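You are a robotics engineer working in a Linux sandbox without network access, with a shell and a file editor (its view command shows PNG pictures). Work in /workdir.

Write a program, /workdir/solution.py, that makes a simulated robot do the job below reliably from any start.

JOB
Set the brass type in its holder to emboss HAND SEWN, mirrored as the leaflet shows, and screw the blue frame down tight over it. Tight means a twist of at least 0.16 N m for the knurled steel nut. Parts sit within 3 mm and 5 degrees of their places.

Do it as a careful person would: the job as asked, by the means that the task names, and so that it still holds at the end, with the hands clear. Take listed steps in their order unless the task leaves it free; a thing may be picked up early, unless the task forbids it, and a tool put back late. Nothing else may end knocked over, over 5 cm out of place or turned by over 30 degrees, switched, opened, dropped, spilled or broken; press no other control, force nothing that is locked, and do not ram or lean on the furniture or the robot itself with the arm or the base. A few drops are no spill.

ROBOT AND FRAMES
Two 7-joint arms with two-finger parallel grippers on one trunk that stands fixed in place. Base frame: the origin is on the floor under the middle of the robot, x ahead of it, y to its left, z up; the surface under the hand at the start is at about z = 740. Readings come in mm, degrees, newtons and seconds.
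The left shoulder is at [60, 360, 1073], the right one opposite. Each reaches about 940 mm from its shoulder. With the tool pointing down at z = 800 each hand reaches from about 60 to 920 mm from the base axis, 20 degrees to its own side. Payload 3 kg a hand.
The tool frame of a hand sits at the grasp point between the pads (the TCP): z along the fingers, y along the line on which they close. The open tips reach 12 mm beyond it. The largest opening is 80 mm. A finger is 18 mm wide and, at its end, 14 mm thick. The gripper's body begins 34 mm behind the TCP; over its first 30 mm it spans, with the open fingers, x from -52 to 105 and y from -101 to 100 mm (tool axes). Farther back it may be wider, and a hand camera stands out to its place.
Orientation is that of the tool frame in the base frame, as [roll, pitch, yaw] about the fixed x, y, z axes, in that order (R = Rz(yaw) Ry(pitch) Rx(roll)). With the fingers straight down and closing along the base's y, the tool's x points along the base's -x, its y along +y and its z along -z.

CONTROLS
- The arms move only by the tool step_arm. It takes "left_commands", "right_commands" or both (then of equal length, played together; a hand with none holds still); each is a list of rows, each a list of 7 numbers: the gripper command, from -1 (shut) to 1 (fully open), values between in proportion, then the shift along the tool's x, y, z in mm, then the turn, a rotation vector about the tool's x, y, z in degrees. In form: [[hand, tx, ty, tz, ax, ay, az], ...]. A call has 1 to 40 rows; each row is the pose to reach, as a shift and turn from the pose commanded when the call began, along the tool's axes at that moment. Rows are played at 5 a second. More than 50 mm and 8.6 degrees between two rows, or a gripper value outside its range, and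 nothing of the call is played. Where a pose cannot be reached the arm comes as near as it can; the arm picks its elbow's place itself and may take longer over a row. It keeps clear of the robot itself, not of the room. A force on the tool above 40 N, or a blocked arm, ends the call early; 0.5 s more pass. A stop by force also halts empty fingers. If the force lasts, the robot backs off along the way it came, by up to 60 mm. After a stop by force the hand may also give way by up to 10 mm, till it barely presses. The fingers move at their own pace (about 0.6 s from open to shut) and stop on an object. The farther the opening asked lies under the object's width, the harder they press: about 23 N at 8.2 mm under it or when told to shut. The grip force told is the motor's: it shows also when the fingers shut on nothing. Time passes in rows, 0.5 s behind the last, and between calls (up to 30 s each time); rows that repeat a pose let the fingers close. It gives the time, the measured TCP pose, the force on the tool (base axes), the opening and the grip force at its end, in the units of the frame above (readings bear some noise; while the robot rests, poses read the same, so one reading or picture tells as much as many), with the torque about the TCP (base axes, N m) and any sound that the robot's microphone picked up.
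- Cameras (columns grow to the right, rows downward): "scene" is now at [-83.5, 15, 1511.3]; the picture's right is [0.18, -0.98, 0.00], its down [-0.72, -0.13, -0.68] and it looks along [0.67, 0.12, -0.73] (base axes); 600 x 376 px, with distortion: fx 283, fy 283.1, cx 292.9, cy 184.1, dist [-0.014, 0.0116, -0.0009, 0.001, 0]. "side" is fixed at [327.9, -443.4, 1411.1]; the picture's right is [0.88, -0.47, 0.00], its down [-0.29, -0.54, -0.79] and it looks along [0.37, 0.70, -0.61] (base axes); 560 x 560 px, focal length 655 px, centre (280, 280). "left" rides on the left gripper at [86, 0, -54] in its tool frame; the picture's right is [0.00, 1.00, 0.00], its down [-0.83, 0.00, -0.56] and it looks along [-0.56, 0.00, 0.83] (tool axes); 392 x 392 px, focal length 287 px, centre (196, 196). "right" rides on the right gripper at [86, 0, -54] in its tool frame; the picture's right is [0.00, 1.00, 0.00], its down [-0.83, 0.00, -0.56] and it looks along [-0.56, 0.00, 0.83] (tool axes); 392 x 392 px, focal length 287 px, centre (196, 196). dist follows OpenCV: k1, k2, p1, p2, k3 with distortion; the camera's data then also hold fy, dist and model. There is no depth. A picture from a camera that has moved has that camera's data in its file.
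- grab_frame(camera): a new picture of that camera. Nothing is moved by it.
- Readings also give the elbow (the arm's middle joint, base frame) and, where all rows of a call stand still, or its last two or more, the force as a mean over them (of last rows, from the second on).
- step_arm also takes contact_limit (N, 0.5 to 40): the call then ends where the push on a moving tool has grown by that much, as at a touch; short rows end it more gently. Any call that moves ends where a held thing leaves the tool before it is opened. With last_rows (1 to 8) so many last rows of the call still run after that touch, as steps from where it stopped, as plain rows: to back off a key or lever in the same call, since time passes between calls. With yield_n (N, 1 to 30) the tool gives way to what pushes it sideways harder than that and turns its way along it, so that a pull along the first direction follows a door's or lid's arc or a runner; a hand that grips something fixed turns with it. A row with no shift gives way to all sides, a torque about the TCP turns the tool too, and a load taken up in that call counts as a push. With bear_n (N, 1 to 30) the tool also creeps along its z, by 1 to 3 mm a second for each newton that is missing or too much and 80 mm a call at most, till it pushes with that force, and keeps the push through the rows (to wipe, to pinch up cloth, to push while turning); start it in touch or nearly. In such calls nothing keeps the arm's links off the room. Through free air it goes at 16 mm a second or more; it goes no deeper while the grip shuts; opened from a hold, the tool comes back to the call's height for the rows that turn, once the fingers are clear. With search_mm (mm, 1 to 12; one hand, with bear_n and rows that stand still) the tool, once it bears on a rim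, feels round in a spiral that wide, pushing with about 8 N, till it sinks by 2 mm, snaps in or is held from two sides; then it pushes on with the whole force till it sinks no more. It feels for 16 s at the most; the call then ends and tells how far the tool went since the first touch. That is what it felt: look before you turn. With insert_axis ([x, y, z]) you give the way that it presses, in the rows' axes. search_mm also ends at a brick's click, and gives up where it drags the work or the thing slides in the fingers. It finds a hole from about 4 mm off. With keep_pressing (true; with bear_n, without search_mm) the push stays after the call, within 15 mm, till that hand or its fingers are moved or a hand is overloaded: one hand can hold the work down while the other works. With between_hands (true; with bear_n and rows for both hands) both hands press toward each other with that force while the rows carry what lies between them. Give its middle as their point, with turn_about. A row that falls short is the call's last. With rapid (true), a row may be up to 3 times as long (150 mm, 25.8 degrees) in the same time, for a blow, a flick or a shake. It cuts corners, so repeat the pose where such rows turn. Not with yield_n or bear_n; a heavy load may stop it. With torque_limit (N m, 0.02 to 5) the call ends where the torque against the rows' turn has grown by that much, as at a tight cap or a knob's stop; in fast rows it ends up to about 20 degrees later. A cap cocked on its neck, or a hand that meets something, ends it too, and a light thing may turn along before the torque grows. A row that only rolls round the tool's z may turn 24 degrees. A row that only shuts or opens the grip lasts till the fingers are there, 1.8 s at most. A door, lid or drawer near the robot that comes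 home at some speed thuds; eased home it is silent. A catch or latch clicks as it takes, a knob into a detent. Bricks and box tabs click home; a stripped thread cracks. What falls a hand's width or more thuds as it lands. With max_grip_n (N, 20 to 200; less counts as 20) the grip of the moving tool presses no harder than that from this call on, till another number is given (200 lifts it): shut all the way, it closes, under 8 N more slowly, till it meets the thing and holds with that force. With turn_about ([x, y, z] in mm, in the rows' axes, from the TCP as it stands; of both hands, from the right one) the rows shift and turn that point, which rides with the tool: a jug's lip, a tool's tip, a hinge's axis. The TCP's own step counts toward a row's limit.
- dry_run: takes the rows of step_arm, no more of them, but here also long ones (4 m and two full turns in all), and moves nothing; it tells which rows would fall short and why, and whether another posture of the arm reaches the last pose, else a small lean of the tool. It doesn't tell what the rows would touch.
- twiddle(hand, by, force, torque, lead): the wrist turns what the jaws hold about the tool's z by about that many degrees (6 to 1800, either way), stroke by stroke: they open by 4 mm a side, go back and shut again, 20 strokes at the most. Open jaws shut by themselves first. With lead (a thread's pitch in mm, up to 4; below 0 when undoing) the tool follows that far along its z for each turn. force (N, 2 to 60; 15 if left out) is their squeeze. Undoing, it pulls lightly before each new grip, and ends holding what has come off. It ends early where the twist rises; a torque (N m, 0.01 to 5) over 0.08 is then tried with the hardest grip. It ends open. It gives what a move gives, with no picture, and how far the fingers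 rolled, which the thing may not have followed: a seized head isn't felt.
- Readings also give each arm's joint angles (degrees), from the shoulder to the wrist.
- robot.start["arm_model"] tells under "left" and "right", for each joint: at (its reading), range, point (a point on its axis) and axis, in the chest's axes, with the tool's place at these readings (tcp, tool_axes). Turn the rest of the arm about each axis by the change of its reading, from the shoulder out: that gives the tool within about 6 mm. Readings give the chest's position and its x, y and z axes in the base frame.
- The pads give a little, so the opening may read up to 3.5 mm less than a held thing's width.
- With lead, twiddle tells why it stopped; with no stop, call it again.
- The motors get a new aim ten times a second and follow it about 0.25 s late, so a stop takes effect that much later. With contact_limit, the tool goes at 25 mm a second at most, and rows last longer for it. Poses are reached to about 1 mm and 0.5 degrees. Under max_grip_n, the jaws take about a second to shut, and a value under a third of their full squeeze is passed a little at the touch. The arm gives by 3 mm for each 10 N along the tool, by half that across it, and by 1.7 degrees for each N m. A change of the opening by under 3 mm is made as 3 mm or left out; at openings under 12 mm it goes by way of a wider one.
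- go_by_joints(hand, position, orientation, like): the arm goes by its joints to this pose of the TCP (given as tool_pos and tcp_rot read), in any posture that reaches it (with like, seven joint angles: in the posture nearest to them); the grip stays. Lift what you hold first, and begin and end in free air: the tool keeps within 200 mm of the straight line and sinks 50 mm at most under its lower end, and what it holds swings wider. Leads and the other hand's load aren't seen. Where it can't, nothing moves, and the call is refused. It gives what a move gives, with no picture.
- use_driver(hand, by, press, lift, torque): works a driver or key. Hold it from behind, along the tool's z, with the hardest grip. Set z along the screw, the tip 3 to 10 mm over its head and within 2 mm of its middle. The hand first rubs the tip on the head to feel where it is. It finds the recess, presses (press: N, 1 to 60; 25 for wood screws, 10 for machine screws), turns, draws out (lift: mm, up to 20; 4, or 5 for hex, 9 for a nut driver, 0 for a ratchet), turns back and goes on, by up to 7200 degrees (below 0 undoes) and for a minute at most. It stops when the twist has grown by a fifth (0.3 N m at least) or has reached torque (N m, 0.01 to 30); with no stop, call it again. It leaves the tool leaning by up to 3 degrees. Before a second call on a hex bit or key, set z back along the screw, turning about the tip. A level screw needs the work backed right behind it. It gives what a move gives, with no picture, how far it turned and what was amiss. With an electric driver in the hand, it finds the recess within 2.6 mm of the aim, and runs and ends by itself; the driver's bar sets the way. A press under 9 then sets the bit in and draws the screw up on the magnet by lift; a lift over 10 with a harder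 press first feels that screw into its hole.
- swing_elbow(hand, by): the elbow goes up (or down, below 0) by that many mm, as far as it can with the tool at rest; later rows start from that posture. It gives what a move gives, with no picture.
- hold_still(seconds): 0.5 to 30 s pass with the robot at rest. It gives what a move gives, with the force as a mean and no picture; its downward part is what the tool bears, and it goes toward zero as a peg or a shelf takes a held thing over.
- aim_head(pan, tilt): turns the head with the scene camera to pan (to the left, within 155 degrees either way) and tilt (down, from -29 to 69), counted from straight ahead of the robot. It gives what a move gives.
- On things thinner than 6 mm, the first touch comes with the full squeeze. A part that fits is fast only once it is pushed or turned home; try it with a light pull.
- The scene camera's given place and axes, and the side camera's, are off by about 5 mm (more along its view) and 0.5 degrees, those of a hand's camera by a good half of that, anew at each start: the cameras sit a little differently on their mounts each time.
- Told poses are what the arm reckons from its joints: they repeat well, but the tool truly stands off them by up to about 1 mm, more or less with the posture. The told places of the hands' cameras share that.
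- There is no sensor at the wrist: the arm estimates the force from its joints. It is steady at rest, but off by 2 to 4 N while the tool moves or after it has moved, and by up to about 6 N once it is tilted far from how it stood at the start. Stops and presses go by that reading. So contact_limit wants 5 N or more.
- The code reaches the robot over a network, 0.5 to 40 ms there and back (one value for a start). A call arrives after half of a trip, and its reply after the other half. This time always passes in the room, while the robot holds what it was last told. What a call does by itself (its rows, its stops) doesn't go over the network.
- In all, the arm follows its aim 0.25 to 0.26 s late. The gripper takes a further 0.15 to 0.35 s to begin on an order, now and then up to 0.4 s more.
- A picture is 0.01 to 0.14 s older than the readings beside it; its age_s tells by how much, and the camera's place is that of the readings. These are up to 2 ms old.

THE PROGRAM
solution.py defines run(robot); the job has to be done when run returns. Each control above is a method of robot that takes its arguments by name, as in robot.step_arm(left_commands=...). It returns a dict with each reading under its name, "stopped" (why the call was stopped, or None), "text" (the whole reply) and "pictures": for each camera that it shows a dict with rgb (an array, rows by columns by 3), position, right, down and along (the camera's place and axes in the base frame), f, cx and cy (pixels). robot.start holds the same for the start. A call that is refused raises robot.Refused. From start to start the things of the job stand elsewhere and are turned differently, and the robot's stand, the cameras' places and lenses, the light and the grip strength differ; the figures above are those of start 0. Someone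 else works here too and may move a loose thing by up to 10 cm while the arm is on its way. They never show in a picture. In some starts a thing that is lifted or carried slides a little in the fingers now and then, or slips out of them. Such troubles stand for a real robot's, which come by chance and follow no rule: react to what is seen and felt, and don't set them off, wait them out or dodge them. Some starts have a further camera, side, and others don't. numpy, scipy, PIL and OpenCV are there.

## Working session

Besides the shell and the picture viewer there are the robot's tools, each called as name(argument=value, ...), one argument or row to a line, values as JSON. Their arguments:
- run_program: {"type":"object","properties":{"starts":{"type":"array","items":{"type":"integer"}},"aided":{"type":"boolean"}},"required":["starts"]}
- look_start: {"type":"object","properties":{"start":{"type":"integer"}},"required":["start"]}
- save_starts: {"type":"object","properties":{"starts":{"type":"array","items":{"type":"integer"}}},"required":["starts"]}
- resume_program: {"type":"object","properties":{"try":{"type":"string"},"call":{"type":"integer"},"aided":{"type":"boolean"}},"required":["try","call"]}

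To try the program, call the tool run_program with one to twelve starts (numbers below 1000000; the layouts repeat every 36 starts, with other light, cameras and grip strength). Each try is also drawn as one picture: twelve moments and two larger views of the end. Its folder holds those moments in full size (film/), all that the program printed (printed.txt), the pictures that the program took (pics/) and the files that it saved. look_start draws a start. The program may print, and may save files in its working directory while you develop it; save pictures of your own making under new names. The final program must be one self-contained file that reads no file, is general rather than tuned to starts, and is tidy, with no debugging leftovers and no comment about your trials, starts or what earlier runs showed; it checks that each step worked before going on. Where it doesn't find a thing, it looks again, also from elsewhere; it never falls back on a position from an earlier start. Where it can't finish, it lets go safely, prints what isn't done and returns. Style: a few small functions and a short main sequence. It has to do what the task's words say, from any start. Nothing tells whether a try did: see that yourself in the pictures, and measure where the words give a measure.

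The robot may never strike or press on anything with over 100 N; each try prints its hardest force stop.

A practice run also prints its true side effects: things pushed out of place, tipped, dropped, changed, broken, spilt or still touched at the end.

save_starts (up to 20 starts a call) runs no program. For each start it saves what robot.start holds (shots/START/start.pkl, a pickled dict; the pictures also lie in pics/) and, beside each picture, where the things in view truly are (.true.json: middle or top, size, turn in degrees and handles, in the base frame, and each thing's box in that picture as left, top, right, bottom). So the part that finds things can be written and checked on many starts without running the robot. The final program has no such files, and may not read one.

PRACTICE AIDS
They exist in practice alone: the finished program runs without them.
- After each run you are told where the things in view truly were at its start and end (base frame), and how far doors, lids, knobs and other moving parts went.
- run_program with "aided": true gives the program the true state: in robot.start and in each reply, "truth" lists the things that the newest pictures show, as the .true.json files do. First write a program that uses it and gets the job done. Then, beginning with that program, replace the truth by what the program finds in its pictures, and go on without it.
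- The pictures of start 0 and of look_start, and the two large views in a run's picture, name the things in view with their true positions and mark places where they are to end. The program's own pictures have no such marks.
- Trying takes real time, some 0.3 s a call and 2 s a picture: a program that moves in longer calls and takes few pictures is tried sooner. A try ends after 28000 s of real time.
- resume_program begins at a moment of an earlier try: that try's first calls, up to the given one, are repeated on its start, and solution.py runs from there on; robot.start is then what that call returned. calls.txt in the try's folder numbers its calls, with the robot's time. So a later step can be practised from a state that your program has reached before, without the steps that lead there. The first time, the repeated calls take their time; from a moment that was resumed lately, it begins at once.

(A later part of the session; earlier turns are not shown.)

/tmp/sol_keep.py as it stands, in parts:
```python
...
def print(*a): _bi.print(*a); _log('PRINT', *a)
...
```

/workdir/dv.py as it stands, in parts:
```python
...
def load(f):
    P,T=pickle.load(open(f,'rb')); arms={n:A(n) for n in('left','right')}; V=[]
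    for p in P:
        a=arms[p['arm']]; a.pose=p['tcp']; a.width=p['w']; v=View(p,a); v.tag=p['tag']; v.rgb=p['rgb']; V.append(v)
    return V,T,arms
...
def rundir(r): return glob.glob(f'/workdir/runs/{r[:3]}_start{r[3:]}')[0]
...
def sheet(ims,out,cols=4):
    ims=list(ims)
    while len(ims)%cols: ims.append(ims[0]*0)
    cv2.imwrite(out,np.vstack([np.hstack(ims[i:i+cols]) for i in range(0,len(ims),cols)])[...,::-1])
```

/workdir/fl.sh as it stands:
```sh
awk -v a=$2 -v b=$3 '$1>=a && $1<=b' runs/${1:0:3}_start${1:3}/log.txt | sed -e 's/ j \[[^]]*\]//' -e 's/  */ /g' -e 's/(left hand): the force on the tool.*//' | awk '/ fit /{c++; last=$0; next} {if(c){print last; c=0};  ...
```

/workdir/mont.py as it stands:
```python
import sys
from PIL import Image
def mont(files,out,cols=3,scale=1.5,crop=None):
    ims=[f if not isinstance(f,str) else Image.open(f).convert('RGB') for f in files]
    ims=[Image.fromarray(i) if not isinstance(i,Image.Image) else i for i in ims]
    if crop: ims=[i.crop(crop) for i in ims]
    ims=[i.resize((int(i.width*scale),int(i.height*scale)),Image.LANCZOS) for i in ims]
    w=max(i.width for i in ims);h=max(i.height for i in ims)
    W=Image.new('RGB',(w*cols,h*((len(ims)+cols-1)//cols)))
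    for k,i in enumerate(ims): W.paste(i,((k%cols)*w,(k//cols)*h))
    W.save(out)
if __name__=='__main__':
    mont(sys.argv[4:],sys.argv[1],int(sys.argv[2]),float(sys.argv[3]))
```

```bash
cd /workdir && grep -n "Setting right\|stopped\|force on" runs/049_start293/log.txt | cut -c1-220 | head -40; ls runs/049_start293 | head -50
```

```text
935: 267.0 #161     . l 13 {'contact_limit': 7} [401.   67.2 765. ] F [0.7 1.5 1.7] Tz 0.06 w 16.0 33.8 j [  13   26   21  143  -35   15 -114] stopped in row 11 (left hand): the force on the tool changed by as much as wa
1240: 408.9 #250     . r 12 {'contact_limit': 7} [399.9  67.4 765.1] F [-1.7 -0.8 -1.8] Tz 0.06 w 20.5 34.2 j [   9   42   39  122  -50   33 -155] stopped in row 10 (right hand): the force on the tool changed by as much 
1320: 468.3 #283     . l 12 {'contact_limit': 7} [400.7  58.8 766.1] F [-0.2  3.9  2.4] Tz -0.05 w 20.5 33.9 j [ 31  49  25 104 -45  94  -7] stopped in row 10 (left hand): the force on the tool changed by as much as was 
1398: 521.9 #314     . r 12 {'contact_limit': 7} [400.6  68.3 765. ] F [-2.3  0.7 -1.1] Tz 0.08 w 20.5 34.7 j [ 29  34  20 125 -27  25 -20] stopped in row 12 (right hand): the force on the tool changed by as much as was 
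1533: 594.8 #360     . l 12 {'contact_limit': 7} [400.2  58.4 767.9] F [-3.6  3.4  2.3] Tz -0.31 w 20.1 33.5 j [ 53  45   1 106 -31  85 -16] stopped in row 9 (left hand): the force on the tool changed by as much as was a
1641: 636.7 #388   . l 4  [603.8 113.1 819.3] F [-0.6  0.1  1.3] Tz -0.11 w 33.4 0.1 j [ 20  30   4 117  -4  33 -63] stopped in row 4 (left hand): the held thing left the tool; the commanded pose is now the measured one 
1642: 636.7 #388  PRINT Setting right: the frame slipped out of the fingers
1662: 654.3 #400    . l 2  [591.4 112.9 791.5] F [-0.1 -0.9  1.3] Tz -0.18 w 11.0 34.3 j [ 44  36 -26 120 -86  -1  24] stopped in row 2 (left hand): the held thing left the tool; the commanded pose is now the measured on
1705: 660.6 #406    . l 12 {'contact_limit': 9} [604.5 113.1 795.9] F [-0.3  0.9 -3. ] Tz -0.02 w 11.0 34.4 j [  5  35  19 116 -20  32 -52] stopped in row 4 (left hand): the force on the tool changed by as much as was as
1708: 664.3 #409    . l 12 {'contact_limit': 9} [605.5 112.4 796. ] F [-0.9 -0.5 -2.7] Tz -0.06 w 11.0 33.8 j [  5  35  19 115 -20  32 -52] stopped in row 5 (left hand): the force on the tool changed by as much as was as
1711: 668.1 #412    . l 12 {'contact_limit': 9} [602.6 113.1 796. ] F [ 0.2  1.9 -0.6] Tz 0.01 w 11.0 33.7 j [  5  35  19 116 -20  32 -52] stopped in row 5 (left hand): the force on the tool changed by as much as was ask
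1714: 671.8 #415    . l 12 {'contact_limit': 9} [603.7 111.9 796. ] F [-1.7  0.7 -2. ] Tz -0.02 w 11.0 34.1 j [  5  35  19 116 -20  32 -52] stopped in row 4 (left hand): the force on the tool changed by as much as was as
1717: 675.4 #418    . l 12 {'contact_limit': 9} [603.8 114.1 795.9] F [-1.2  0.5 -1.8] Tz -0.02 w 11.0 34.1 j [  5  35  19 116 -20  32 -52] stopped in row 4 (left hand): the force on the tool changed by as much as was as
1720: 679.1 #421    . l 12 {'contact_limit': 9} [604.6 111.2 796.2] F [-0.5  0.7 -3.4] Tz -0.02 w 11.0 34.1 j [  5  35  19 115 -20  32 -52] stopped in row 5 (left hand): the force on the tool changed by as much as was as
1723: 682.7 #424    . l 12 {'contact_limit': 9} [603.  114.1 796. ] F [ 1.   2.8 -2.3] Tz 0.0 w 11.0 34.1 j [  5  35  19 116 -20  32 -52] stopped in row 4 (left hand): the force on the tool changed by as much as was aske
1726: 686.4 #427    . l 12 {'contact_limit': 9} [602.7 111.9 795.9] F [ 1.7  1.8 -3.6] Tz -0.05 w 11.0 34.7 j [  5  35  19 116 -20  32 -52] stopped in row 5 (left hand): the force on the tool changed by as much as was as
1729: 689.9 #430    . l 12 {'contact_limit': 9} [605.2 113.6 796. ] F [ 0.2  0.8 -0.4] Tz -0.09 w 11.0 34.1 j [  5  36  19 115 -20  32 -52] stopped in row 4 (left hand): the force on the tool changed by as much as was as
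1731: 691.1 #431  PRINT Setting right: the frame does not go down into its place
1736: 695.2 #433     . l 13 {'contact_limit': 7} [593.3 112.9 794.1] F [-2.   0.3 -2.7] Tz -0.13 w 11.0 34.1 j [ 54  40 -37 120 -80  -8  23] stopped in row 6 (left hand): the force on the tool changed by as much as was a
1756: 717.9 #447    . l 2  [591.4 115.3 794.5] F [ 0.1 -1.6 -0.7] Tz -0.12 w 9.5 2.6 j [ 56  40 -39 120 -82 -10  25] stopped in row 1 (left hand): the force on the tool passed its limit at 60 N (the readings are from aft
1759: 720.2 #448  PRINT Setting right: the frame slipped out of the fingers
1774: 727.5 #455  PRINT Setting right: the frame cannot be grasped where it seems to lie
1791: 743.8 #464  PRINT Setting right: the frame cannot be grasped where it seems to lie
1806: 754.5 #471  PRINT Setting right: the frame cannot be grasped where it seems to lie
1821: 764.5 #478  PRINT Setting right: the frame cannot be grasped where it seems to lie
1836: 775.4 #485  PRINT Setting right: the frame cannot be grasped where it seems to lie
1851: 787.2 #492  PRINT Setting right: the frame cannot be grasped where it seems to lie
1867: 800.5 #500  PRINT Setting right: the frame cannot be grasped where it seems to lie
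1884: 818.4 #509  PRINT Setting right: the frame cannot be grasped where it seems to lie
1899: 828.1 #516  PRINT Setting right: the frame cannot be grasped where it seems to lie
1914: 839.0 #523  PRINT Setting right: the frame cannot be grasped where it seems to lie
1929: 850.8 #530  PRINT Setting right: the frame cannot be grasped where it seems to lie
1945: 864.0 #538  PRINT Setting right: the frame cannot be grasped where it seems to lie
1962: 882.1 #547  PRINT Setting right: the frame cannot be grasped where it seems to lie
1977: 891.6 #554  PRINT Setting right: the frame cannot be grasped where it seems to lie
1992: 902.5 #561  PRINT Setting right: the frame cannot be grasped where it seems to lie
2007: 914.0 #568  PRINT Setting right: the frame cannot be grasped where it seems to lie
2023: 927.0 #576  PRINT Setting right: the frame cannot be grasped where it seems to lie
2040: 944.8 #585  PRINT Setting right: the frame cannot be grasped where it seems to lie
2055: 954.5 #592  PRINT Setting right: the frame cannot be grasped where it seems to lie
calls.txt
film
film.png
log.txt
pics
pics.pkl
printed.txt
solution.py
state0.z
state1.z
state10.z
state11.z
state12.z
state2.z
state3.z
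state4.z
state5.z
state6.z
state7.z
state8.z
state9.z
staten395.z
staten442.z
staten455.z
staten464.z
staten471.z
staten478.z
staten485.z
staten492.z
staten500.z
staten509.z
staten516.z
staten523.z
staten530.z
staten538.z
staten547.z
staten554.z
staten561.z
staten568.z
staten576.z
staten585.z
staten592.z
staten599.z
staten606.z
staten614.z
staten623.z
staten630.z
staten637.z
staten644.z
staten652.z
```

```bash
cd /workdir && cat src/h_handle.py
```

```text
# ---------------------------------------------------------------- taking things up and setting them down

# How a block may be set down: upright, on an edge of its foot from which it rights itself, or on one of its sides.
ATTITUDES = [turn(), turn(x=20), turn(x=-20), turn(y=90), turn(y=-90), turn(x=100), turn(x=-100)]
BLOCK_GRIP, NUT_GRIP = 25.0, 13.6       # height of the TCP over a part's sole
HELD = (1, 0.3, 0.2, 0.4, 0.5, 0.3)     # the spread of a held thing's pose, in the tool's axes
SLID = (4, 0.3, 2, 0.4, 6, 0.3)         # the same, if it has slid between the fingers


@dataclass
class Grasp:
    arm: Arm
    tool: np.ndarray
    opening: float
    grip: np.ndarray                    # the tool's pose in the thing's frame


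def workable(tool, roll=0.6):
    """Whether the hand points down enough, with its camera not too low."""
    return abs(tool[2, 1]) < roll and -0.66 < tool[2, 0] < 0.88 and tool[2, 2] < -0.45


def grasp_at(arm, heights, pose, grip, opening, slack):
    """The grasp with this grip, lifted by up to slack to clear what is about; None if there is none."""
    tool = pose @ grip
    if not arm.reaches(tool):
        return None
    lift = max(0, 1.2 - min(clearance(heights, tool @ shift(z=back), opening) for back in (0, -16)))
    tool = shift(z=lift) @ tool
    return Grasp(arm, tool, opening, inv(pose) @ tool) if lift <= slack else None


def square_grips(part, pose):
    """Grips on two opposite sides of a part, each with a cost and an attitude in which it can set the part down."""
    nut = part.name == "nut"
    for spin, lean in product(range(0, 360, 30 if nut else 90), range(-180, 180, 5)):
        grip = shift(z=NUT_GRIP if nut else BLOCK_GRIP) @ turn(z=spin) @ turn(y=lean) @ DOWN
        if workable(pose @ grip):
            for attitude in ATTITUDES[:1] if nut else ATTITUDES:
                if workable(attitude @ grip, 0.1):
                    yield tilt(attitude) + 10 * (spin % 180 > 0 and not nut), grip, attitude


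def loose_grips(part, pose):
    """Grips from any side, which do for carrying a part as it lies; each with a cost and that attitude."""
    x, y, _ = apply(pose, part.shape.middle)
    top, attitude = apply(pose, part.shape.corners)[:, 2].max(), at([0, 0, 0], pose)
    for yaw, lean, aside in product(range(0, 360, 10), range(-40, 61, 10), (0, -8, 8)):
        grip = inv(pose) @ shift(x, y, top - 5) @ turn(z=yaw) @ shift(x=lean / 6 + aside) @ turn(y=lean) @ DOWN
        yield 150 + 6 * abs(aside) + 3 * np.degrees(np.arccos(abs(grip[:3, 1]).max() - 1e-9)), grip, attitude


def span(thing, grip):
    """The opening that a thing fills."""
    return 2 * abs(apply(inv(grip), thing.shape.corners)[:, 1]).max()


def bites(grasp, part, heights):
    """Whether the pads meet enough of a part as they shut, and catch nothing else."""
    outline = cv2.convexHull(np.float32(apply(inv(grasp.grip), part.shape.corners)[:, ::2]))
    area, _ = cv2.intersectConvexConvex(outline, np.float32([(-9, -9), (9, -9), (9, 12), (-9, 12)]))
    return area > 65 and clearance(heights, grasp.tool, span(part, grasp.grip) - 8) > 0


def ways_to_move(bench, part, pose, heights):
    """Grasps on a part that lies at pose, each with the attitude in which it can be set down; the best first."""
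    ways = [(4 * play - cost - tilt(pose @ grip @ DOWN) / 2 - 400 * bench.failures(pose @ grip), play, grip, attitude)
            for cost, grip, attitude in [*square_grips(part, pose), *loose_grips(part, pose)] for play in (9, 4)]
    for (_, play, grip, attitude), arm in product(ranked(ways), bench.arms):
        grasp = grasp_at(arm, heights, pose, grip, span(part, grip) + play, 20)
        if grasp and bites(grasp, part, heights):
            yield grasp, attitude


def free_places(bench, heights):
    """Points on the bare table with room around them, before both arms; the best first."""
    bare = bench.bare * (cv2.resize(heights, MAP.shape[1::-1], interpolation=cv2.INTER_AREA) == 0)
    room = np.minimum(cv2.distanceTransform(np.uint8(bare), cv2.DIST_L2, 5) * CELL, 110)
    worth = np.where(room > 45, room - np.linalg.norm(MAP[..., :2] - [450, 60], axis=2) / 3, -999)
    return peaks(np.float32(worth), -60, 50)[:6]


def resting_places(bench, part, attitude):
    """Poses in which to leave a part in this attitude: first those from which the left hand can go on with it."""
    low = apply(attitude, part.shape.corners)[:, 2].min() - part.shape.corners[:, 2].min()
    centred = at(-apply(attitude, part.shape.middle) * [1, 1, 0] - [0, 0, low], attitude)
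    heights, upright, others = bench.heights(), tilt(attitude) < 50, []
    for place in free_places(bench, heights):
        if upright:
            best = heading(bench.holder.pose[:, 0]) - heading(attitude[:, 0])
        else:
            best = bench.left.easy_yaw(place) - 70 - heading(attitude[:, 2])
        for yaw in sorted(range(-150, 181, 30), key=abs)[:12 if upright else 5]:
            pose = shift(*place) @ turn(z=best + yaw) @ centred
            ways = islice(ways_to_move(bench, part, pose, heights), 1)
            if upright or any(tilt(then) < tilt(attitude) - 45 for _, then in ways):
                yield pose
            else:
                others.append(pose)
    yield from others


def approach(bench, arm, thing, tool):
    """Brings the hand over a thing and takes a last look at where that is. Returns the tool's pose, set right by it."""
    bench.tried.append(tool)
    bench.travel(arm, shift(z=50) @ tool)
    pose, met = fit(thing.shape, thing.pose, [arm.look()], FLAT, reaches=(7, 5, 4, 3, 2))
    if met < 0.4 or gap(pose, thing.pose) > 6:
        raise Lost(thing, f"the {thing.name} is no longer where it was")
    tool, thing.pose = pose @ inv(thing.pose) @ tool, pose
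    return tool


def take(bench, thing, grasp):
    """Takes a thing up."""
    arm = grasp.arm
    arm.opening = grasp.opening
    tool = approach(bench, arm, thing, grasp.tool)
    near = tool @ shift(z=-16)
    if arm.play(arm.path(arm.aim, near, 12) + arm.path(near, tool, 6) + [tool] * 2, contact_limit=12):
        raise Lost(thing, f"the fingers met something on their way to the {thing.name}")
    arm.set_fingers(SHUT)
    if not 8 < arm.width < min(grasp.opening - 2, span(thing, grasp.grip) + 3.5):
        raise Lost(thing, f"the fingers did not shut on the {thing.name}")
    x, _, z, _ = inv(tool) @ arm.pose[:, 3]
    arm.load, arm.grip = thing, grasp.grip @ shift(x, 0, z)
    bench.forget(thing)


def check_grip(arm, view):
    """Measures how the load sits in the fingers now. Returns the share of its edges that are met."""
    def fitted(spread, doubt, x, z=0, lean=0):
        start = view.tool @ shift(x, 0, z) @ turn(y=lean) @ inv(arm.grip)
        pose, met = fit(arm.load.shape, start, [view], spread, view.tool, (8, 6, 4, 3, 2))
        return met - doubt - swing(view.tool, pose @ arm.grip) / 200, met, pose

    fits = [fitted(HELD, 0, x) for x in (-1.5, 0, 1.5)]
    _, met, pose = best_of(fits + [fitted(SLID, 0.1, *start) for start in grid([-3, 0, 3], [0, 4, 8], [-20, 0, 20])])
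    arm.grip = inv(pose) @ view.tool
    return met


def let_go(bench, arm, opening):
    """Takes the push off the hand as it opens, and lifts it."""
    arm.load, arm.opening = None, opening
    arm.play([arm.pose] * 2)
    bench.travel(arm, shift(z=45) @ arm.aim)


def set_down(bench, arm, pose):
    """Sets the load on the table at pose, and looks how it came to rest."""
    part = arm.load
    bench.travel(arm, shift(z=12) @ pose @ arm.grip)
    arm.move(shift(z=-3) @ pose @ arm.grip, 1.5, contact_limit=7)
    let_go(bench, arm, arm.width + 12)
    bench.tried.clear()
    if part.name == "frame":
        bench.frame = part
    else:
        inspect(bench, part.kind, np.r_[apply(pose, part.shape.middle)[:2], TABLE])


def find_place(bench, grasp, poses, heights, visits):
    """The first of the poses at which the arm can let go of what it holds, after these visits."""
    for pose in poses:
        there = grasp_at(grasp.arm, heights, pose, grasp.grip, grasp.opening, 3 if tilt(pose) < 30 else 10)
        if there and bench.can_visit(grasp.arm, visits + [there.tool]):
            return there.tool @ inv(grasp.grip)
    return None


def put_aside(bench, arm):
    """Leaves the load on a free place of the table, upright if may be; else, like the frame, where it lay before."""
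    part, heights = arm.load, bench.heights(arm.load)
    attitudes = [] if part.name == "frame" else [turn(), at([0, 0, 0], part.pose)]
    poses = (pose for attitude in attitudes for pose in resting_places(bench, part, attitude))
    pose = find_place(bench, Grasp(arm, arm.pose, arm.width + 8, arm.grip), poses, heights, [])
    set_down(bench, arm, part.pose if pose is None else pose)


def restage(bench, part):
    """Moves a part to where the left hand can take it better, standing it up if that can be done.

    Returns whether there was a way to do so.
    """
    heights, places = bench.heights(part), {}
    for grasp, attitude in islice(ways_to_move(bench, part, part.pose, heights), 400):
        if not bench.can_visit(grasp.arm, [grasp.tool]):
            continue
        if id(attitude) not in places:
            places[id(attitude)] = list(islice(resting_places(bench, part, attitude), 24 if tilt(attitude) < 50 else 8))
        pose = find_place(bench, grasp, places[id(attitude)], heights, [grasp.tool])
        if pose is not None:
            take(bench, part, grasp)
            set_down(bench, grasp.arm, pose)
            return True
    return False


def way_out(corners, heights):
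    """The short slide that gives a body with these corners the most room."""
    free = np.uint8(heights < corners[:, 2].min() - TABLE + 3)
    room = cv2.distanceTransform(free, cv2.DIST_L2, 5) - cv2.distanceTransform(1 - free, cv2.DIST_L2, 5)
    ways = circle(35, 0, count=36)
    return max(ways, key=lambda way: sum(read_map(room, corners + way / k).min() for k in (1, 2, 4, 8)))


def slide_out(bench, part):
    """Draws a hemmed-in part toward the open, with the shut fingertips on its top. Returns whether there was a way."""
    heights, corners = bench.heights(part), apply(part.pose, part.shape.corners)
    way, top = way_out(corners, heights), shift(*part.middle[:2], corners[:, 2].max() + 12)
    for aside, yaw, arm in product((0, 5), sorted(range(-170, 180, 10), key=abs), bench.arms):
        tool = top @ turn(z=arm.easy_yaw(part.middle) + yaw) @ shift(x=aside) @ DOWN
        clear = all(clearance(heights, shift(*way * k) @ tool, SHUT) > 0 for k in (0, 0.5, 1))
        if clear and bench.can_visit(arm, [tool]):
            arm.opening = SHUT
            tool = approach(bench, arm, part, tool)
            arm.move(shift(z=6) @ tool, 12, contact_limit=12)
            arm.move(shift(z=-4) @ tool, 1.5, contact_limit=6)
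            arm.play([arm.aim] * 5 + arm.path(arm.aim, shift(*way) @ arm.aim, 3), bear_n=7)
            let_go(bench, arm, SHUT)
            bench.forget(part)
            inspect(bench, part.kind, part.middle + way / 2)
            return True
    return False


def grasp_for(bench, part, choices):
    """A grasp of the left hand that takes a part straight to its place, and that place; None if there is none."""
    arm, heights = bench.left, bench.heights(part)
    for play, (grip, goal) in product((10, 6), choices(part)):
        tool = part.pose @ grip
        if workable(tool) and not bench.failures(tool) and clearance(bench.ground, goal @ grip, 30) > -30:
            grasp = grasp_at(arm, heights, part.pose, grip, 21 + play, 2)
            if grasp and bites(grasp, part, heights) and bench.can_visit(arm, [grasp.tool, goal @ grip]):
                return grasp, goal
    return None


def fetch(bench, name, choices):
    """Gets a part into the left hand, once the holder is clear of strays. Returns the pose that it is to go to.

    choices(part) lists the grips that will do, each with such a pose.
    """
    for _ in range(18):
        parts, strays = find_parts(bench, name), bench.strays()
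        for part in parts:
            if part.name == name and not strays and (way := grasp_for(bench, part, choices)):
                take(bench, part, way[0])
                return way[1]
        parts = strays or parts
        if not any(move(bench, part) for move in (restage, slide_out) for part in parts):
            raise Lost(parts[0], f"the {parts[0].name} cannot be grasped where it seems to lie")
        if strays and (upset := check_row(bench)):
            raise Lost(upset[0], f"the {upset[0].name} has left its place")
    raise Missing(f"the {name} does not come to hand")
```

```bash
cd /workdir && bash fl.sh 049293 620 735 230
```

```text
 621.8 #376 . l 10 {'contact_limit': 9} [604.6 11.7 776.1] F [0.8 4.2 4.8] Tz -0.03 w 20.5 33.9 
 621.8 #376 lower -> 0.76
 622.7 #377 . l 2 [604.6 11.6 776. ] F [ 1.4 -0.4 0.6] Tz -0.08 w 30.8 0.0 
 624.2 #378 . l 5 [604.3 11.6 821.3] F [-2.1 2.3 -0.7] Tz -0.14 w 30.8 0.0 
 624.2 #378 seated diamond<[399.6 68.3 -0.2] y-90.3 t0.0> <[84.2 0. 12. ] y0.0 t0.0>
 626.1 #379 . l 3 [604.3 11.6 821.2] F [-2.1 2.3 -0.7] Tz -0.14 w 79.8 0.1 
 626.1 #380 pic 97
 626.1 #380 seated -> True
 626.1 #380 set_frame 
 626.1 #381 take frame<[513.8 100. 14. ] y-89.9 t0.0> G(left <[513.8 114. 26.4] y90.1 t180.0> o56)
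 628.5 #382 . l 9 [514.2 114.1 816. ] F [ 0.1 0.8 -0.6] Tz -0.03 w 55.9 0.0 
 628.5 #383 pic 98
 628.5 #383 fit <[513.9 100.3 14. ] y-90.0 t0.0> met 0.70 moved [-0.3 0.1 0. ] [-0. -0. -0.] [('blue cla', [515.0, 100.0, 756.0], -90.0, 0), ('frame re', [515.0, 100.0, 747.0], -90.0, 0)]
 631.5 #384 . l 8 {'contact_limit': 12} [514.4 114.3 766.6] F [-1.7 0.8 0.2] Tz -0.07 w 55.9 0.0 
 633.5 #385 . l 2 [514.4 114.3 766.7] F [-1.4 0.3 -0.1] Tz -0.03 w 43.7 34.3 
 633.5 #385 hover <[ 0. 0. 23.] y0.0 t0.0> (0 -70.00 50)
 635.4 #386 . l 7 [533.3 114. 826.5] F [-0.2 1.5 -1.6] Tz 0.01 w 43.7 34.2 
 635.4 #387 pic 99
 635.4 #387 check_grip left 
 635.4 #387 fit <[534. 108.7 60.9] y-90.0 t20.7> met 0.24 moved [-0.2 0.6 -1. ] [ 0.3 0.8 -0. ] []
 635.4 #387 check_grip -> 0.72
 635.4 #387 hover -> 
 636.7 #388 . l 4 [603.8 113.1 819.3] F [-0.6 0.1 1.3] Tz -0.11 w 33.4 0.1 stopped in row 4 (left hand): the held thing left the tool; the commanded pose is now the measured one 
 636.7 #388 PRINT Setting right: the frame slipped out of the fingers
 636.7 #388 recover the frame slipped out of the fingers
 638.0 #389 . l 2 [603.8 113.3 819.8] F [-1.7 2.2 1.4] Tz -0.08 w 41.0 0.1 
 639.6 #390 . l 5 [603.2 113. 864.3] F [-1.6 1.8 0.9] Tz -0.17 w 41.0 0.0 
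 639.6 #390 check_row 
 639.6 #390 check_row -> ()
 639.6 #390 look_over [603.4 99.3 808.8]
 641.7 #392 . l 8 [ 540.2 107.8 1010.3] F [0.7 0. 0.8] Tz -0.06 w 80.2 0.0 
 641.7 #393 pic 100
 643.9 #394 . l 8 [ 594.3 297.8 1009.8] F [-1.5 0.7 1.5] Tz -0.1 w 80.2 0.1 
 643.9 #395 pic 101
 643.9 #395 look_over -> ( )
 643.9 #395 find_fallen_frame ( )
 643.9 #395 find_fallen_frame -> frame<[599.2 100.1 36.8] y-88.8 t29.8>
 643.9 #395 set_frame 
 643.9 #396 take frame<[599.2 100.1 36.8] y-88.8 t29.8> G(left <[592.8 114. 47.6] y91.2 t150.2> o56)
 649.4 #397 . l 12 [593. 114. 837.9] F [ 0.7 -0.9 0.6] Tz 0.0 w 55.9 0.1 
 649.4 #398 pic 102
 649.4 #398 fit <[599.3 99.9 36.8] y-89.0 t29.8> met 0.49 moved [ 0.2 0. -0. ] [ 0. -0.1 -0.2] [('blue cla', [600.0, 100.0, 779.0], -89.0, 39)]
 652.5 #399 . l 9 {'contact_limit': 12} [593.3 113.5 787.4] F [0.1 0. 1.1] Tz -0.06 w 55.9 0.1 
 654.3 #400 . l 2 [591.4 112.9 791.5] F [-0.1 -0.9 1.3] Tz -0.18 w 11.0 34.3 stopped in row 2 (left hand): the held thing left the tool; the commanded pose is now the measured one 
 654.3 #400 hover <[ 0. 0. 23.] y0.0 t0.0> (0 -70.00 50)
 656.6 #401 . l 9 [533.1 113.1 829.4] F [ 0.2 0.7 -1.6] Tz 0.05 w 11.0 34.4 
 656.6 #402 pic 103
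 656.6 #402 check_grip left 
 656.6 #402 fit <[533.2 108.5 60.6] y-90.0 t20.0> met 0.18 moved [ 1.2 0.2 -0.4] [ 0.2 -0.2 -0. ] []
 656.6 #402 check_grip -> 0.35
 656.6 #402 hover -> 
 658.1 #403 . l 4 [603.3 112.9 819.8] F [ 0.7 0.9 -3.8] Tz -0.11 w 11.0 34.1 
 658.1 #404 pic 104
 658.1 #404 fit <[603.7 99.9 -0. ] y-89.9 t0.0> met 0.86 moved [0. 0.4 0. ] [-0. 0. -0.] [('type hol', [652.0, 100.0, 758.0], -90.0, 0)]
 658.1 #404 lower <[ 0. 0. 23.] y0.0 t0.0> 26 ((0 0) (0 1) (0 -1) (1 0)) 3 5
 659.3 #405 . l 3 [603.6 112.9 800.5] F [-0.2 1. -2.4] Tz -0.13 w 11.0 34.2 
 660.6 #406 . l 12 {'contact_limit': 9} [604.5 113.1 795.9] F [-0.3 0.9 -3. ] Tz -0.02 w 11.0 34.4 stopped in row 4 
 661.8 #407 . l 3 [603.5 113.1 800.2] F [-0.4 0.1 -3. ] Tz -0.16 w 11.0 34.3 
 662.9 #408 . l 3 [604.8 112.9 800.7] F [-2.1 1. -3.4] Tz -0.12 w 11.0 34.1 
 664.3 #409 . l 12 {'contact_limit': 9} [605.5 112.4 796. ] F [-0.9 -0.5 -2.7] Tz -0.06 w 11.0 33.8 stopped in row 5 
 665.5 #410 . l 3 [604.4 112.5 800.4] F [ 0.2 0.8 -2.3] Tz -0.27 w 11.0 33.7 
 666.6 #411 . l 3 [602. 113.1 800.4] F [-0.7 0.3 -2.4] Tz -0.23 w 11.0 34.1 
 668.1 #412 . l 12 {'contact_limit': 9} [602.6 113.1 796. ] F [ 0.2 1.9 -0.6] Tz 0.01 w 11.0 33.7 stopped in row 5 
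 669.2 #413 . l 3 [601.9 112.8 800.1] F [ 2.2 -0.1 -3.1] Tz -0.13 w 11.0 33.7 
 670.4 #414 . l 3 [603.4 111.5 800.2] F [ 2.1 0.3 -3.8] Tz -0.06 w 11.0 34.6 
 671.8 #415 . l 12 {'contact_limit': 9} [603.7 111.9 796. ] F [-1.7 0.7 -2. ] Tz -0.02 w 11.0 34.1 stopped in row 4 
 672.9 #416 . l 3 [603.5 111.2 800.8] F [ 0.7 0.3 -3.8] Tz -0.15 w 11.0 34.2 
 674.0 #417 . l 3 [603.3 113.3 800.6] F [ 0.9 1. -2.6] Tz -0.14 w 11.0 33.1 
 675.4 #418 . l 12 {'contact_limit': 9} [603.8 114.1 795.9] F [-1.2 0.5 -1.8] Tz -0.02 w 11.0 34.1 stopped in row 4 
 676.5 #419 . l 3 [603.3 113.8 800.5] F [-2.7 1.4 -2.4] Tz -0.27 w 11.0 33.9 
 677.6 #420 . l 3 [604.2 111.3 800.7] F [-0.9 1.3 -4. ] Tz -0.17 w 11.0 33.9 
 679.1 #421 . l 12 {'contact_limit': 9} [604.6 111.2 796.2] F [-0.5 0.7 -3.4] Tz -0.02 w 11.0 34.1 stopped in row 5 
 680.2 #422 . l 3 [604.6 111.3 800.5] F [-0.4 1.5 -2.9] Tz -0.19 w 11.0 34.2 
 681.3 #423 . l 3 [602.7 113.9 800.1] F [ 0.2 0.4 -3. ] Tz -0.15 w 11.0 33.9 
 682.7 #424 . l 12 {'contact_limit': 9} [603. 114.1 796. ] F [ 1. 2.8 -2.3] Tz 0.0 w 11.0 34.1 stopped in row 4 
 683.8 #425 . l 3 [602.9 114.1 800.6] F [-0.5 2.4 -4. ] Tz -0.17 w 11.0 33.9 
 684.9 #426 . l 3 [602.5 111.5 800.6] F [-0.4 1.6 -3.5] Tz -0.1 w 11.0 34.2 
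 686.4 #427 . l 12 {'contact_limit': 9} [602.7 111.9 795.9] F [ 1.7 1.8 -3.6] Tz -0.05 w 11.0 34.7 stopped in row 5 
 687.5 #428 . l 3 [602.9 111.8 800.2] F [-0.2 -1.2 -3.5] Tz -0.17 w 11.0 33.8 
 688.6 #429 . l 3 [604.8 113. 800.3] F [ 0.9 0.2 -3.5] Tz -0.14 w 11.0 34.3 
 689.9 #430 . l 12 {'contact_limit': 9} [605.2 113.6 796. ] F [ 0.2 0.8 -0.4] Tz -0.09 w 11.0 34.1 stopped in row 4 
 691.1 #431 . l 3 [605.3 113.3 800.5] F [ 1.7 -0.5 -3.3] Tz -0.06 w 11.0 34.0 
 691.1 #431 PRINT Setting right: the frame does not go down into its place
 691.1 #431 recover the frame does not go down into its place
 691.1 #431 put_aside left
 691.1 #431 set_down left <[599.3 99.9 36.8] y-89.0 t29.8>
 693.4 #432 . l 9 [593.3 112.5 799.1] F [ 0.4 0.2 -1.8] Tz -0.06 w 11.0 34.1 
 695.2 #433 . l 13 {'contact_limit': 7} [593.3 112.9 794.1] F [-2. 0.3 -2.7] Tz -0.13 w 11.0 34.1 stopped in row 6 
 696.5 #434 . l 2 [593. 112.7 793.8] F [-2.6 0.1 -1.4] Tz -0.15 w 23.2 1.4 
 698.0 #435 . l 5 [593.3 112.2 839.4] F [ 0.5 -0.8 -0.4] Tz -0.07 w 23.2 0.0 
 699.3 #436 . l 2 [593.3 112.2 839.5] F [ 0.4 -0.8 -0.4] Tz -0.07 w 31.2 0.0 
 700.9 #437 . l 5 [593.4 112.4 884. ] F [-0.2 0.9 -0.9] Tz -0.14 w 31.2 0.1 
 700.9 #437 find_holder_again 
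 700.9 #437 look_over [652.7 100. 758.5]
 705.6 #439 . l 21 [ 646.9 35.1 1009.5] F [ 0. -0.4 0.9] Tz -0.07 w 79.8 0.0 
 705.6 #440 pic 105
 707.8 #441 . l 8 [ 455. 84.7 1010.2] F [-1. 2. -1.3] Tz -0.03 w 79.8 0.2 
 707.8 #442 pic 106
 707.8 #442 look_over -> ( )
 707.8 #442 check_row 
 707.8 #442 check_row -> ()
 707.8 #442 set_frame 
 707.8 #443 take frame<[599.3 99.9 36.8] y-89.0 t29.8> G(left <[592.9 113.8 47.6] y91.0 t150.2> o56)
 713.5 #444 . l 21 [592.4 114.1 837.6] F [1.3 0. 0.1] Tz -0.14 w 55.9 0.1 
 713.5 #445 pic 107
 713.5 #445 fit <[599.6 101.5 36.8] y-89.4 t29.8> met 0.40 moved [-1.6 0.3 -0.2] [ 0. -0.2 -0.4] []
 716.6 #446 . l 9 {'contact_limit': 12} [591.8 115.7 789.3] F [-2.6 1.7 3.6] Tz -0.2 w 55.9 0.0 
 717.9 #447 . l 2 [591.4 115.3 794.5] F [ 0.1 -1.6 -0.7] Tz -0.12 w 9.5 2.6 stopped in row 1 
 717.9 #447 hover <[ 0. 0. 23.] y0.0 t0.0> (0 -70.00 50)
 720.2 #448 . l 9 [536.4 113.8 830.1] F [ 0.8 -0.9 -0.4] Tz -0.11 w 0.0 26.2 
 720.2 #448 PRINT Setting right: the frame slipped out of the fingers
 720.2 #448 recover the frame slipped out of the fingers
 721.7 #449 . l 2 [539. 114.3 827.7] F [1. 1.7 1.5] Tz -0.06 w 8.0 0.0 
 723.2 #450 . l 5 [538.6 113.9 872.3] F [-0.6 -0.7 0.4] Tz -0.06 w 8.0 0.0 
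 723.2 #450 check_row 
 723.2 #450 check_row -> ()
 723.2 #450 look_over [536.5 99.9 812.8]
 725.3 #452 . l 8 [ 491.9 145.9 1010.3] F [ 0.9 0.7 -1.3] Tz 0.03 w 79.4 0.0 
 725.3 #453 pic 108
 727.5 #454 . l 8 [ 651.5 261.7 1011.2] F [ 0.9 2.7 -0.9] Tz -0.11 w 79.4 0.0 
 727.5 #455 pic 109
 727.5 #455 look_over -> ( )
 727.5 #455 find_fallen_frame ( )
 727.5 #455 find_fallen_frame -> frame<[554.9 89. 0. ] y-90.0 t0.0>
 727.5 #455 set_frame 
 727.5 #455 PRINT Setting right: the frame cannot be grasped where it seems to lie
 727.5 #455 recover the frame cannot be grasped where it seems to lie
 731.2 #456 . l 2 [ 651.4 261.6 1011.2] F [ 0.9 2.7 -0.9] Tz -0.12 w 79.4 0.1 
 732.8 #457 . l 5 [ 651.4 261.4 1055.9] F [ 0.4 -0.1 0.7] Tz -0.07 w 79.4 0.0 
 732.8 #457 check_row 
 732.8 #457 check_row -> ()
 732.8 #457 look_over [554.9 89. 742.1]
```

View /workdir/runs/049_start293/film.png

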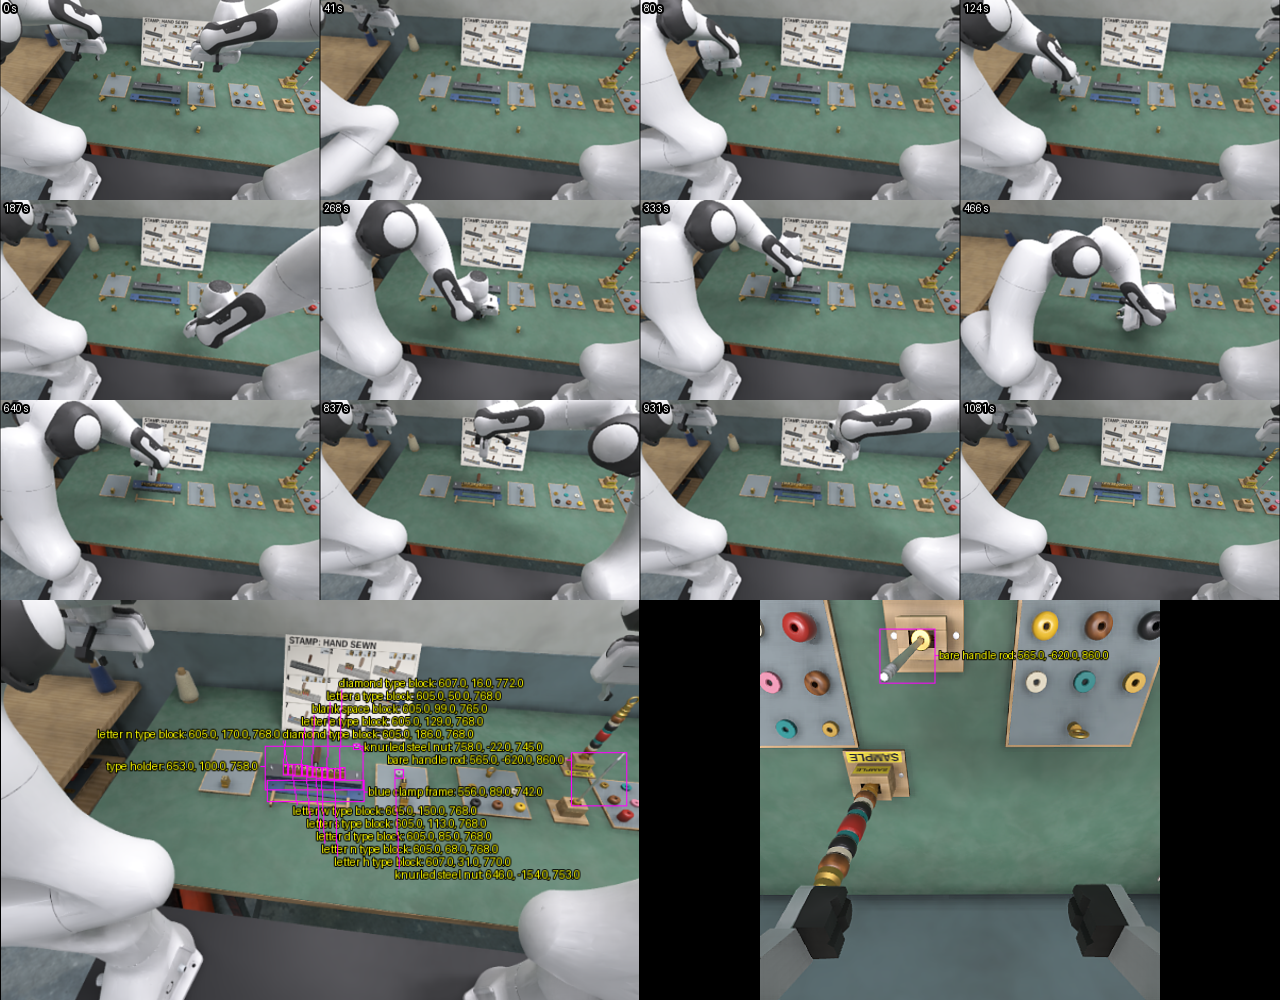

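```bash
cd /workdir && ls runs/049_start293/pics | sed -n 95,115p; python3 - <<'E'
import cv2,glob,numpy as np
fs=sorted(glob.glob('runs/049_start293/pics/*.png'))
print(len(fs))
E
cat near.py; cat dv.py
```

```text
143_right.json
143_right.png
147_right.json
147_right.png
149_right.json
149_right.png
152_right.json
152_right.png
155_right.json
155_right.png
158_right.json
158_right.png
160_right.json
160_right.png
166_left.json
166_left.png
171_left.json
171_left.png
178_left.json
178_left.png
183_left.json
168
"""crops of a point from the closest / listed pictures: near.py out.png RUN x,y,z t0 N [size K]"""
from dv import *
ims=[]
for spec in sys.argv[2:]:
    r,c,t0,N,size=spec.split(':'); c=np.array(c.split(','),float); d=rundir(r); P=pickle.load(open(d+'/pics.pkl','rb')); ks=[]
    for k,p in enumerate(P):
        R=np.array([p['right'],p['down'],p['along']]); l=R@(c-p['position'])
        if p['t']>=float(t0) and l[2]>0 and (abs(l[:2]/l[2])<0.62).all(): ks.append(k)
    ks=ks[:int(N)]; print(r,ks,[(t['name'][:9],t['centre'],t['yaw'],t['tilt']) for t in P[ks[-1]]['truth'] if np.linalg.norm(t['centre']-c)<6])
    for k,v in zip(ks,views_of(d,ks,P)):
        s=int(float(size)*v.focus/apply(inv(v.camera),c)[2]); im=cv2.resize(cv2.getRectSubPix(v.rgb,(s,s),tuple(v.project(c))),(220,220),interpolation=cv2.INTER_CUBIC)
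        cv2.putText(im,str(k),(2,14),0,.5,(255,0,0)); ims.append(im)
sheet(ims,sys.argv[1],6)
"""offline helpers"""
import pickle,glob,time,os,sys
from types import SimpleNamespace as NS
from mont import mont
for f in ['a_base','b_view','c_shapes','e_find','f_parts']:
    if os.path.exists(f'/workdir/src/{f}.py'): exec(compile(open(f'/workdir/src/{f}.py').read(),f'src/{f}.py','exec'))
np.set_printoptions(precision=2,suppress=True,linewidth=170)
class A:
    def __init__(s,n): s.name=n; s.lens=np.eye(4); s.balance=None
def load(f):
    P,T=pickle.load(open(f,'rb')); arms={n:A(n) for n in('left','right')}; V=[]
    for p in P:
        a=arms[p['arm']]; a.pose=p['tcp']; a.width=p['w']; v=View(p,a); v.tag=p['tag']; v.rgb=p['rgb']; V.append(v)
    return V,T,arms
def classes(v):
    im=np.zeros(v.free.shape+(3,),np.uint8)
    for m,c in((v.table,(0,90,0)),(v.grey,(170,170,170)),(v.blue,(0,0,255)),(v.wood,(200,0,0)),(v.brass,(255,230,0)),(v.dark,(90,0,90))): im[m]=c
    im[v.free==0]//=3
    return im
def overlay(v,items,K=4,size=100,centre=None,reach=2):
    im=cv2.resize(v.rgb,None,fx=K,fy=K,interpolation=cv2.INTER_CUBIC)
    for shape,pose in items:
        pts,_,off,st=find_edges(shape,pose,v,reach)
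        for u,o,s in zip(v.project(pts),off,st): cv2.circle(im,tuple(int(a) for a in (u+.5)*K),1+(K>4),(0,255,255) if s*np.exp(-o*o)>.4 else (255,0,0),-1)
    if size is None: return im
    c=v.project(apply(items[0][1],[0,0,12]) if centre is None else centre); c=np.clip(c,size/2,392-size/2).astype(int)
    return im[(c[1]-size//2)*K:(c[1]+size//2)*K,(c[0]-size//2)*K:(c[0]+size//2)*K]
RUNS=sorted(glob.glob('/workdir/runs/01[2-4]_start*/data.pkl'))
def loadrun(d):
    P=pickle.load(open(d+'/pics.pkl','rb')); arms={n:A(n) for n in('left','right')}; V=[]
    for p in P:
        p['rgb']=cv2.imdecode(p['rgb'],1)
        a=arms[p['arm']]; b=A(a.name); b.balance=a.balance; b.pose=p['tcp']; b.width=p['w']; b.lens=P[-1]['lens'] if P[-1]['arm']==p['arm'] else p['lens']
        v=View(p,b); a.balance=b.balance; v.rgb=p['rgb']; v.p=p; V.append(v)
    return V
def showfits(v,K=4,size=None,centre=None):
    im=cv2.resize(v.rgb,None,fx=K,fy=K,interpolation=cv2.INTER_CUBIC)
    for pts,pose in v.p['fits']:
        for u in v.project(apply(pose,pts)): cv2.circle(im,tuple(int(a) for a in (u+.5)*K),1,(255,0,0),-1)
    if size is None: return im
    c=v.project(np.array(centre,float)); c=np.clip(c,size/2,392-size/2).astype(int)
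    return im[(c[1]-size//2)*K:(c[1]+size//2)*K,(c[0]-size//2)*K:(c[0]+size//2)*K]
def rundir(r): return glob.glob(f'/workdir/runs/{r[:3]}_start{r[3:]}')[0]
def views_of(d,ks,P=None):
    P=P or pickle.load(open(d+'/pics.pkl','rb')); V=[]
    def mk(p,bal):
        p=dict(p,rgb=cv2.imdecode(p['rgb'],1)); b=A(p['arm']); b.balance=bal; b.pose=p['tcp']; b.width=p['w']; b.lens=[q for q in P if q['arm']==p['arm']][-1]['lens'] if np.allclose(p['lens'],np.eye(4)) else p['lens']
        v=View(p,b); v.rgb=p['rgb']; v.p=p; return v
    return [mk(P[k],mk(next(q for q in P if q['arm']==P[k]['arm']),None).arm.balance) for k in ks]
def sheet(ims,out,cols=4):
    ims=list(ims)
    while len(ims)%cols: ims.append(ims[0]*0)
    cv2.imwrite(out,np.vstack([np.hstack(ims[i:i+cols]) for i in range(0,len(ims),cols)])[...,::-1])
```

```bash
cd /workdir && cat src/d_arm.py; grep -n "def find_fallen_frame" -A32 src/*.py; grep -n "FRAME" src/c_shapes.py src/a_base.py
```

```text
# ---------------------------------------------------------------- arms

SHUT = 0.0


class Arm:
    """One arm with its gripper and its camera."""

    def __init__(self, robot, name):
        self.robot, self.name = robot, name
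        self.side = 1 if name == "left" else -1
        self.shoulder = np.add(robot.start["chest position"], robot.start["arm_model"][name]["point"][0])
        self.rest = shift(620, self.side * 580, TABLE + 340) @ DOWN
        self.lens = np.eye(4)           # from the camera's told place to its true one
        self.balance = None             # undoes the camera's colour cast
        self.load = None                # the thing in the fingers
        self.grip = None                # the pose of the tool in that thing's frame
        self.read(robot.start)
        self.aim, self.opening = self.pose, 80.0

    def read(self, reply):
        self.pose = shift(*reply[self.name + "_tool_pos"])
        self.pose[:3, :3] = Rotation.from_euler("xyz", reply[self.name + "_tcp_rot"], degrees=True).as_matrix()
        self.width = reply[self.name + "_gripper_width"]
        self.torque = np.array(reply[self.name + "_torque"])
        self.elbow, self.joints = reply[self.name + "_elbow"], reply[self.name + "_joint angles"]
        self.wound = abs(self.joints[2]) > 45 or abs(self.joints[4]) > 100

    def unwind(self, point):
        """Brings the joints back to the middle of their ranges, with the hand pointing down at a point."""
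        with suppress(self.robot.Refused):
            self.read(self.robot.go_by_joints(hand=self.name, position=point.tolist(), orientation=[180, 0, 180],
                                              like=[-20, 15, 0, 100, 0, 65, -20]))
            self.aim = self.pose

    def free_wrist(self):
        """Brings a hand that is bent backward in line with its forearm, and unwinds the arm where it is."""
        axis = unit(np.cross(apply(inv(self.pose), self.elbow), [0, 0, 1]))
        self.move(self.pose @ turn(*axis * max(0, -self.joints[5])))
        self.unwind(self.pose[:3, 3] + [0, 0, 30])

    def easy_yaw(self, point):
        """The tool's heading in the middle of the wrist's range."""
        return heading(point - self.shoulder) - self.side * 45

    def yaw(self, pose):
        """The tool's heading, counted so that it runs through the wrist's range without a jump."""
        easy, level = self.easy_yaw(pose[:3, 3]), pose @ DOWN
        return easy + wrap(heading([level[0, 0] + level[1, 1], level[1, 0] - level[0, 1]]) - easy)

    def strain(self, pose):
        """How far a pose turns the wrist from the middle of its range."""
        return abs(self.yaw(pose) - self.easy_yaw(pose[:3, 3]))

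    def reaches(self, pose):
        """A quick guess whether the arm can take a pose."""
        flange = apply(pose, [0, 0, -207]) - self.shoulder
        wrist = flange - 88 * unit(flange - pose[:3, 2] * (flange @ pose[:3, 2]))
        return 205 < np.linalg.norm(wrist) < 714 and self.strain(pose) < 145

    def path(self, start, goal, step=45.0):
        """Poses from start to goal, one for each row."""
        yaws = np.array([self.yaw(start), self.yaw(goal)])
        leans = np.array([rotvec(turn(z=-yaw) @ pose @ DOWN) for yaw, pose in zip(yaws, (start, goal))])
        angle = abs(yaws[1] - yaws[0]) + np.linalg.norm(leans[1] - leans[0])
        count = int(max(gap(start, goal) / step, angle / 8)) + 1
        mixes = [np.array([1 - k / count, k / count]) for k in range(1, count + 1)]
        return [at(mix @ [start[:3, 3], goal[:3, 3]], turn(z=mix @ yaws) @ turn(*mix @ leans) @ DOWN) for mix in mixes]

    def rows(self, poses):
        """The command that follows the poses, with turns that count on past half a circle."""
        rows, turned = [], np.zeros(3)
        for move in (inv(self.aim) @ pose for pose in poses):
            short = rotvec(move)
            turned = min(short, short - 360 * unit(short), key=lambda option: np.linalg.norm(option - turned))
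            rows.append([min(self.opening, 80) / 40 - 1, *move[:3, 3], *turned])
        return {self.name + "_commands": np.array(rows).tolist()}

    def can_follow(self, poses):
        try:
            return "fall short" not in self.robot.dry_run(**self.rows(poses[::-(2 + len(poses) // 40)][::-1]))["text"]
        except self.robot.Refused:
            return False

    def play(self, poses, **options):
        """Follows the poses. Returns why the arm stopped, if it did."""
        for first in range(0, len(poses), 21):
            part = poses[first:first + 21]
            reply = self.robot.step_arm(**self.rows(part), **options)
            self.read(reply)
            short = gap(self.pose, part[-1]) > 12 or swing(self.pose, part[-1]) > 8
            stopped = reply["stopped"] or ("it fell short" if short else None)
            self.aim = self.pose if stopped or "bear_n" in options else part[-1]
            if self.load and (self.width < 6 or "left the tool" in str(stopped)):
                lost, self.load = self.load, None
                lost.pose = self.pose @ inv(self.grip)
                raise Lost(lost, f"the {lost.name} slipped out of the fingers")
            if stopped:
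                return stopped
        return None

    def move(self, goal, step=45.0, **options):
        return self.play(self.path(self.aim, goal, step) + [goal] * 2, **options)

    def set_fingers(self, opening):
        self.opening = opening
        self.play([self.aim] * 2)

    def look(self):
        return View(self.robot.grab_frame(camera=self.name)["pictures"][self.name], self)
src/e_find.py:68:def find_fallen_frame(views):
src/e_find.py-69-    """The frame on its rest, on the table or on the holder, level or not."""
src/e_find.py-70-    level = [seek(FRAME, blue_patch(views, height), views) for height in (0, REST, DECK, STUD_TOP)]
src/e_find.py-71-    starts = [pose @ turn(x=roll) for _, pose in level for roll in (-15, 0, 15)]
src/e_find.py-72-    loose = [fit(FRAME, pose, views, (5, 5, 5, 4, 4, 4), reaches=(8, 6, 4, 3, 2, 2))[::-1] for pose in starts]
src/e_find.py-73-    met, pose = best_of([(met + 0.1, pose) for met, pose in level] + loose)
src/e_find.py-74-    if met < 0.3:
src/e_find.py-75-        raise Trouble("the frame is not to be seen")
src/e_find.py-76-    return Thing("frame", FRAME, pose)
src/e_find.py-77-
src/e_find.py-78-
src/e_find.py-79-def find_leaflet(views):
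src/e_find.py-80-    pose = find_patch(chart(views, "grey", 0), box(420, 30, -1, 1, y=15), box(460, 60, -1, 1), 0)
src/e_find.py-81-    return settle("leaflet", LEAFLET, pose, views)
src/c_shapes.py:60:FRAME_REST = [box(220, 13, -REST, -9)] + [box(12, 58, -REST, 0, x=x) for x in (-110, 110)]
src/c_shapes.py:61:FRAME = Shape([box(285, 10, 0, 4.1, y=y) for y in (-17, 17)] + [box(49, 44, 0, 4.1, x=x) for x in (-118, 118)],
```

```bash
cd /workdir && export OMP_NUM_THREADS=1 OPENBLAS_NUM_THREADS=1 && python3 - <<'E'
from dv import *
d=rundir('049293'); P=pickle.load(open(d+'/pics.pkl','rb'))
ks=[99,100,101,102,103,104,105,107]
ims=[]
for k in ks:
    im=cv2.resize(cv2.imdecode(P[k]['rgb'],1),(480,480),interpolation=cv2.INTER_CUBIC); cv2.putText(im,str(k),(2,14),0,.5,(255,0,0)); ims.append(im)
    print(k,P[k]['t'],[(t['name'][:12],t['centre'],t['yaw'],t['tilt']) for t in P[k]['truth'] if ('blue' in t['name'] or (abs(t['centre'][0]-605)<10 and t['centre'][2]>768.5))])
sheet(ims,'v40.png',4)
E
```

```text
99 635.4 [('blue clamp f', [534.0, 100.0, 816.0], -90.0, 0)]
100 641.7 [('blue clamp f', [600.0, 100.0, 779.0], -89.0, 39)]
101 643.9 [('blue clamp f', [600.0, 100.0, 779.0], -89.0, 39)]
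102 649.4 [('blue clamp f', [600.0, 100.0, 779.0], -89.0, 39)]
103 656.6 [('blue clamp f', [518.0, 100.0, 818.0], -90.0, 21)]
104 658.1 [('blue clamp f', [588.0, 100.0, 808.0], -90.0, 22)]
105 705.6 [('blue clamp f', [562.0, 101.0, 754.0], -90.0, 33)]
107 713.5 [('blue clamp f', [562.0, 101.0, 754.0], -90.0, 33)]
```

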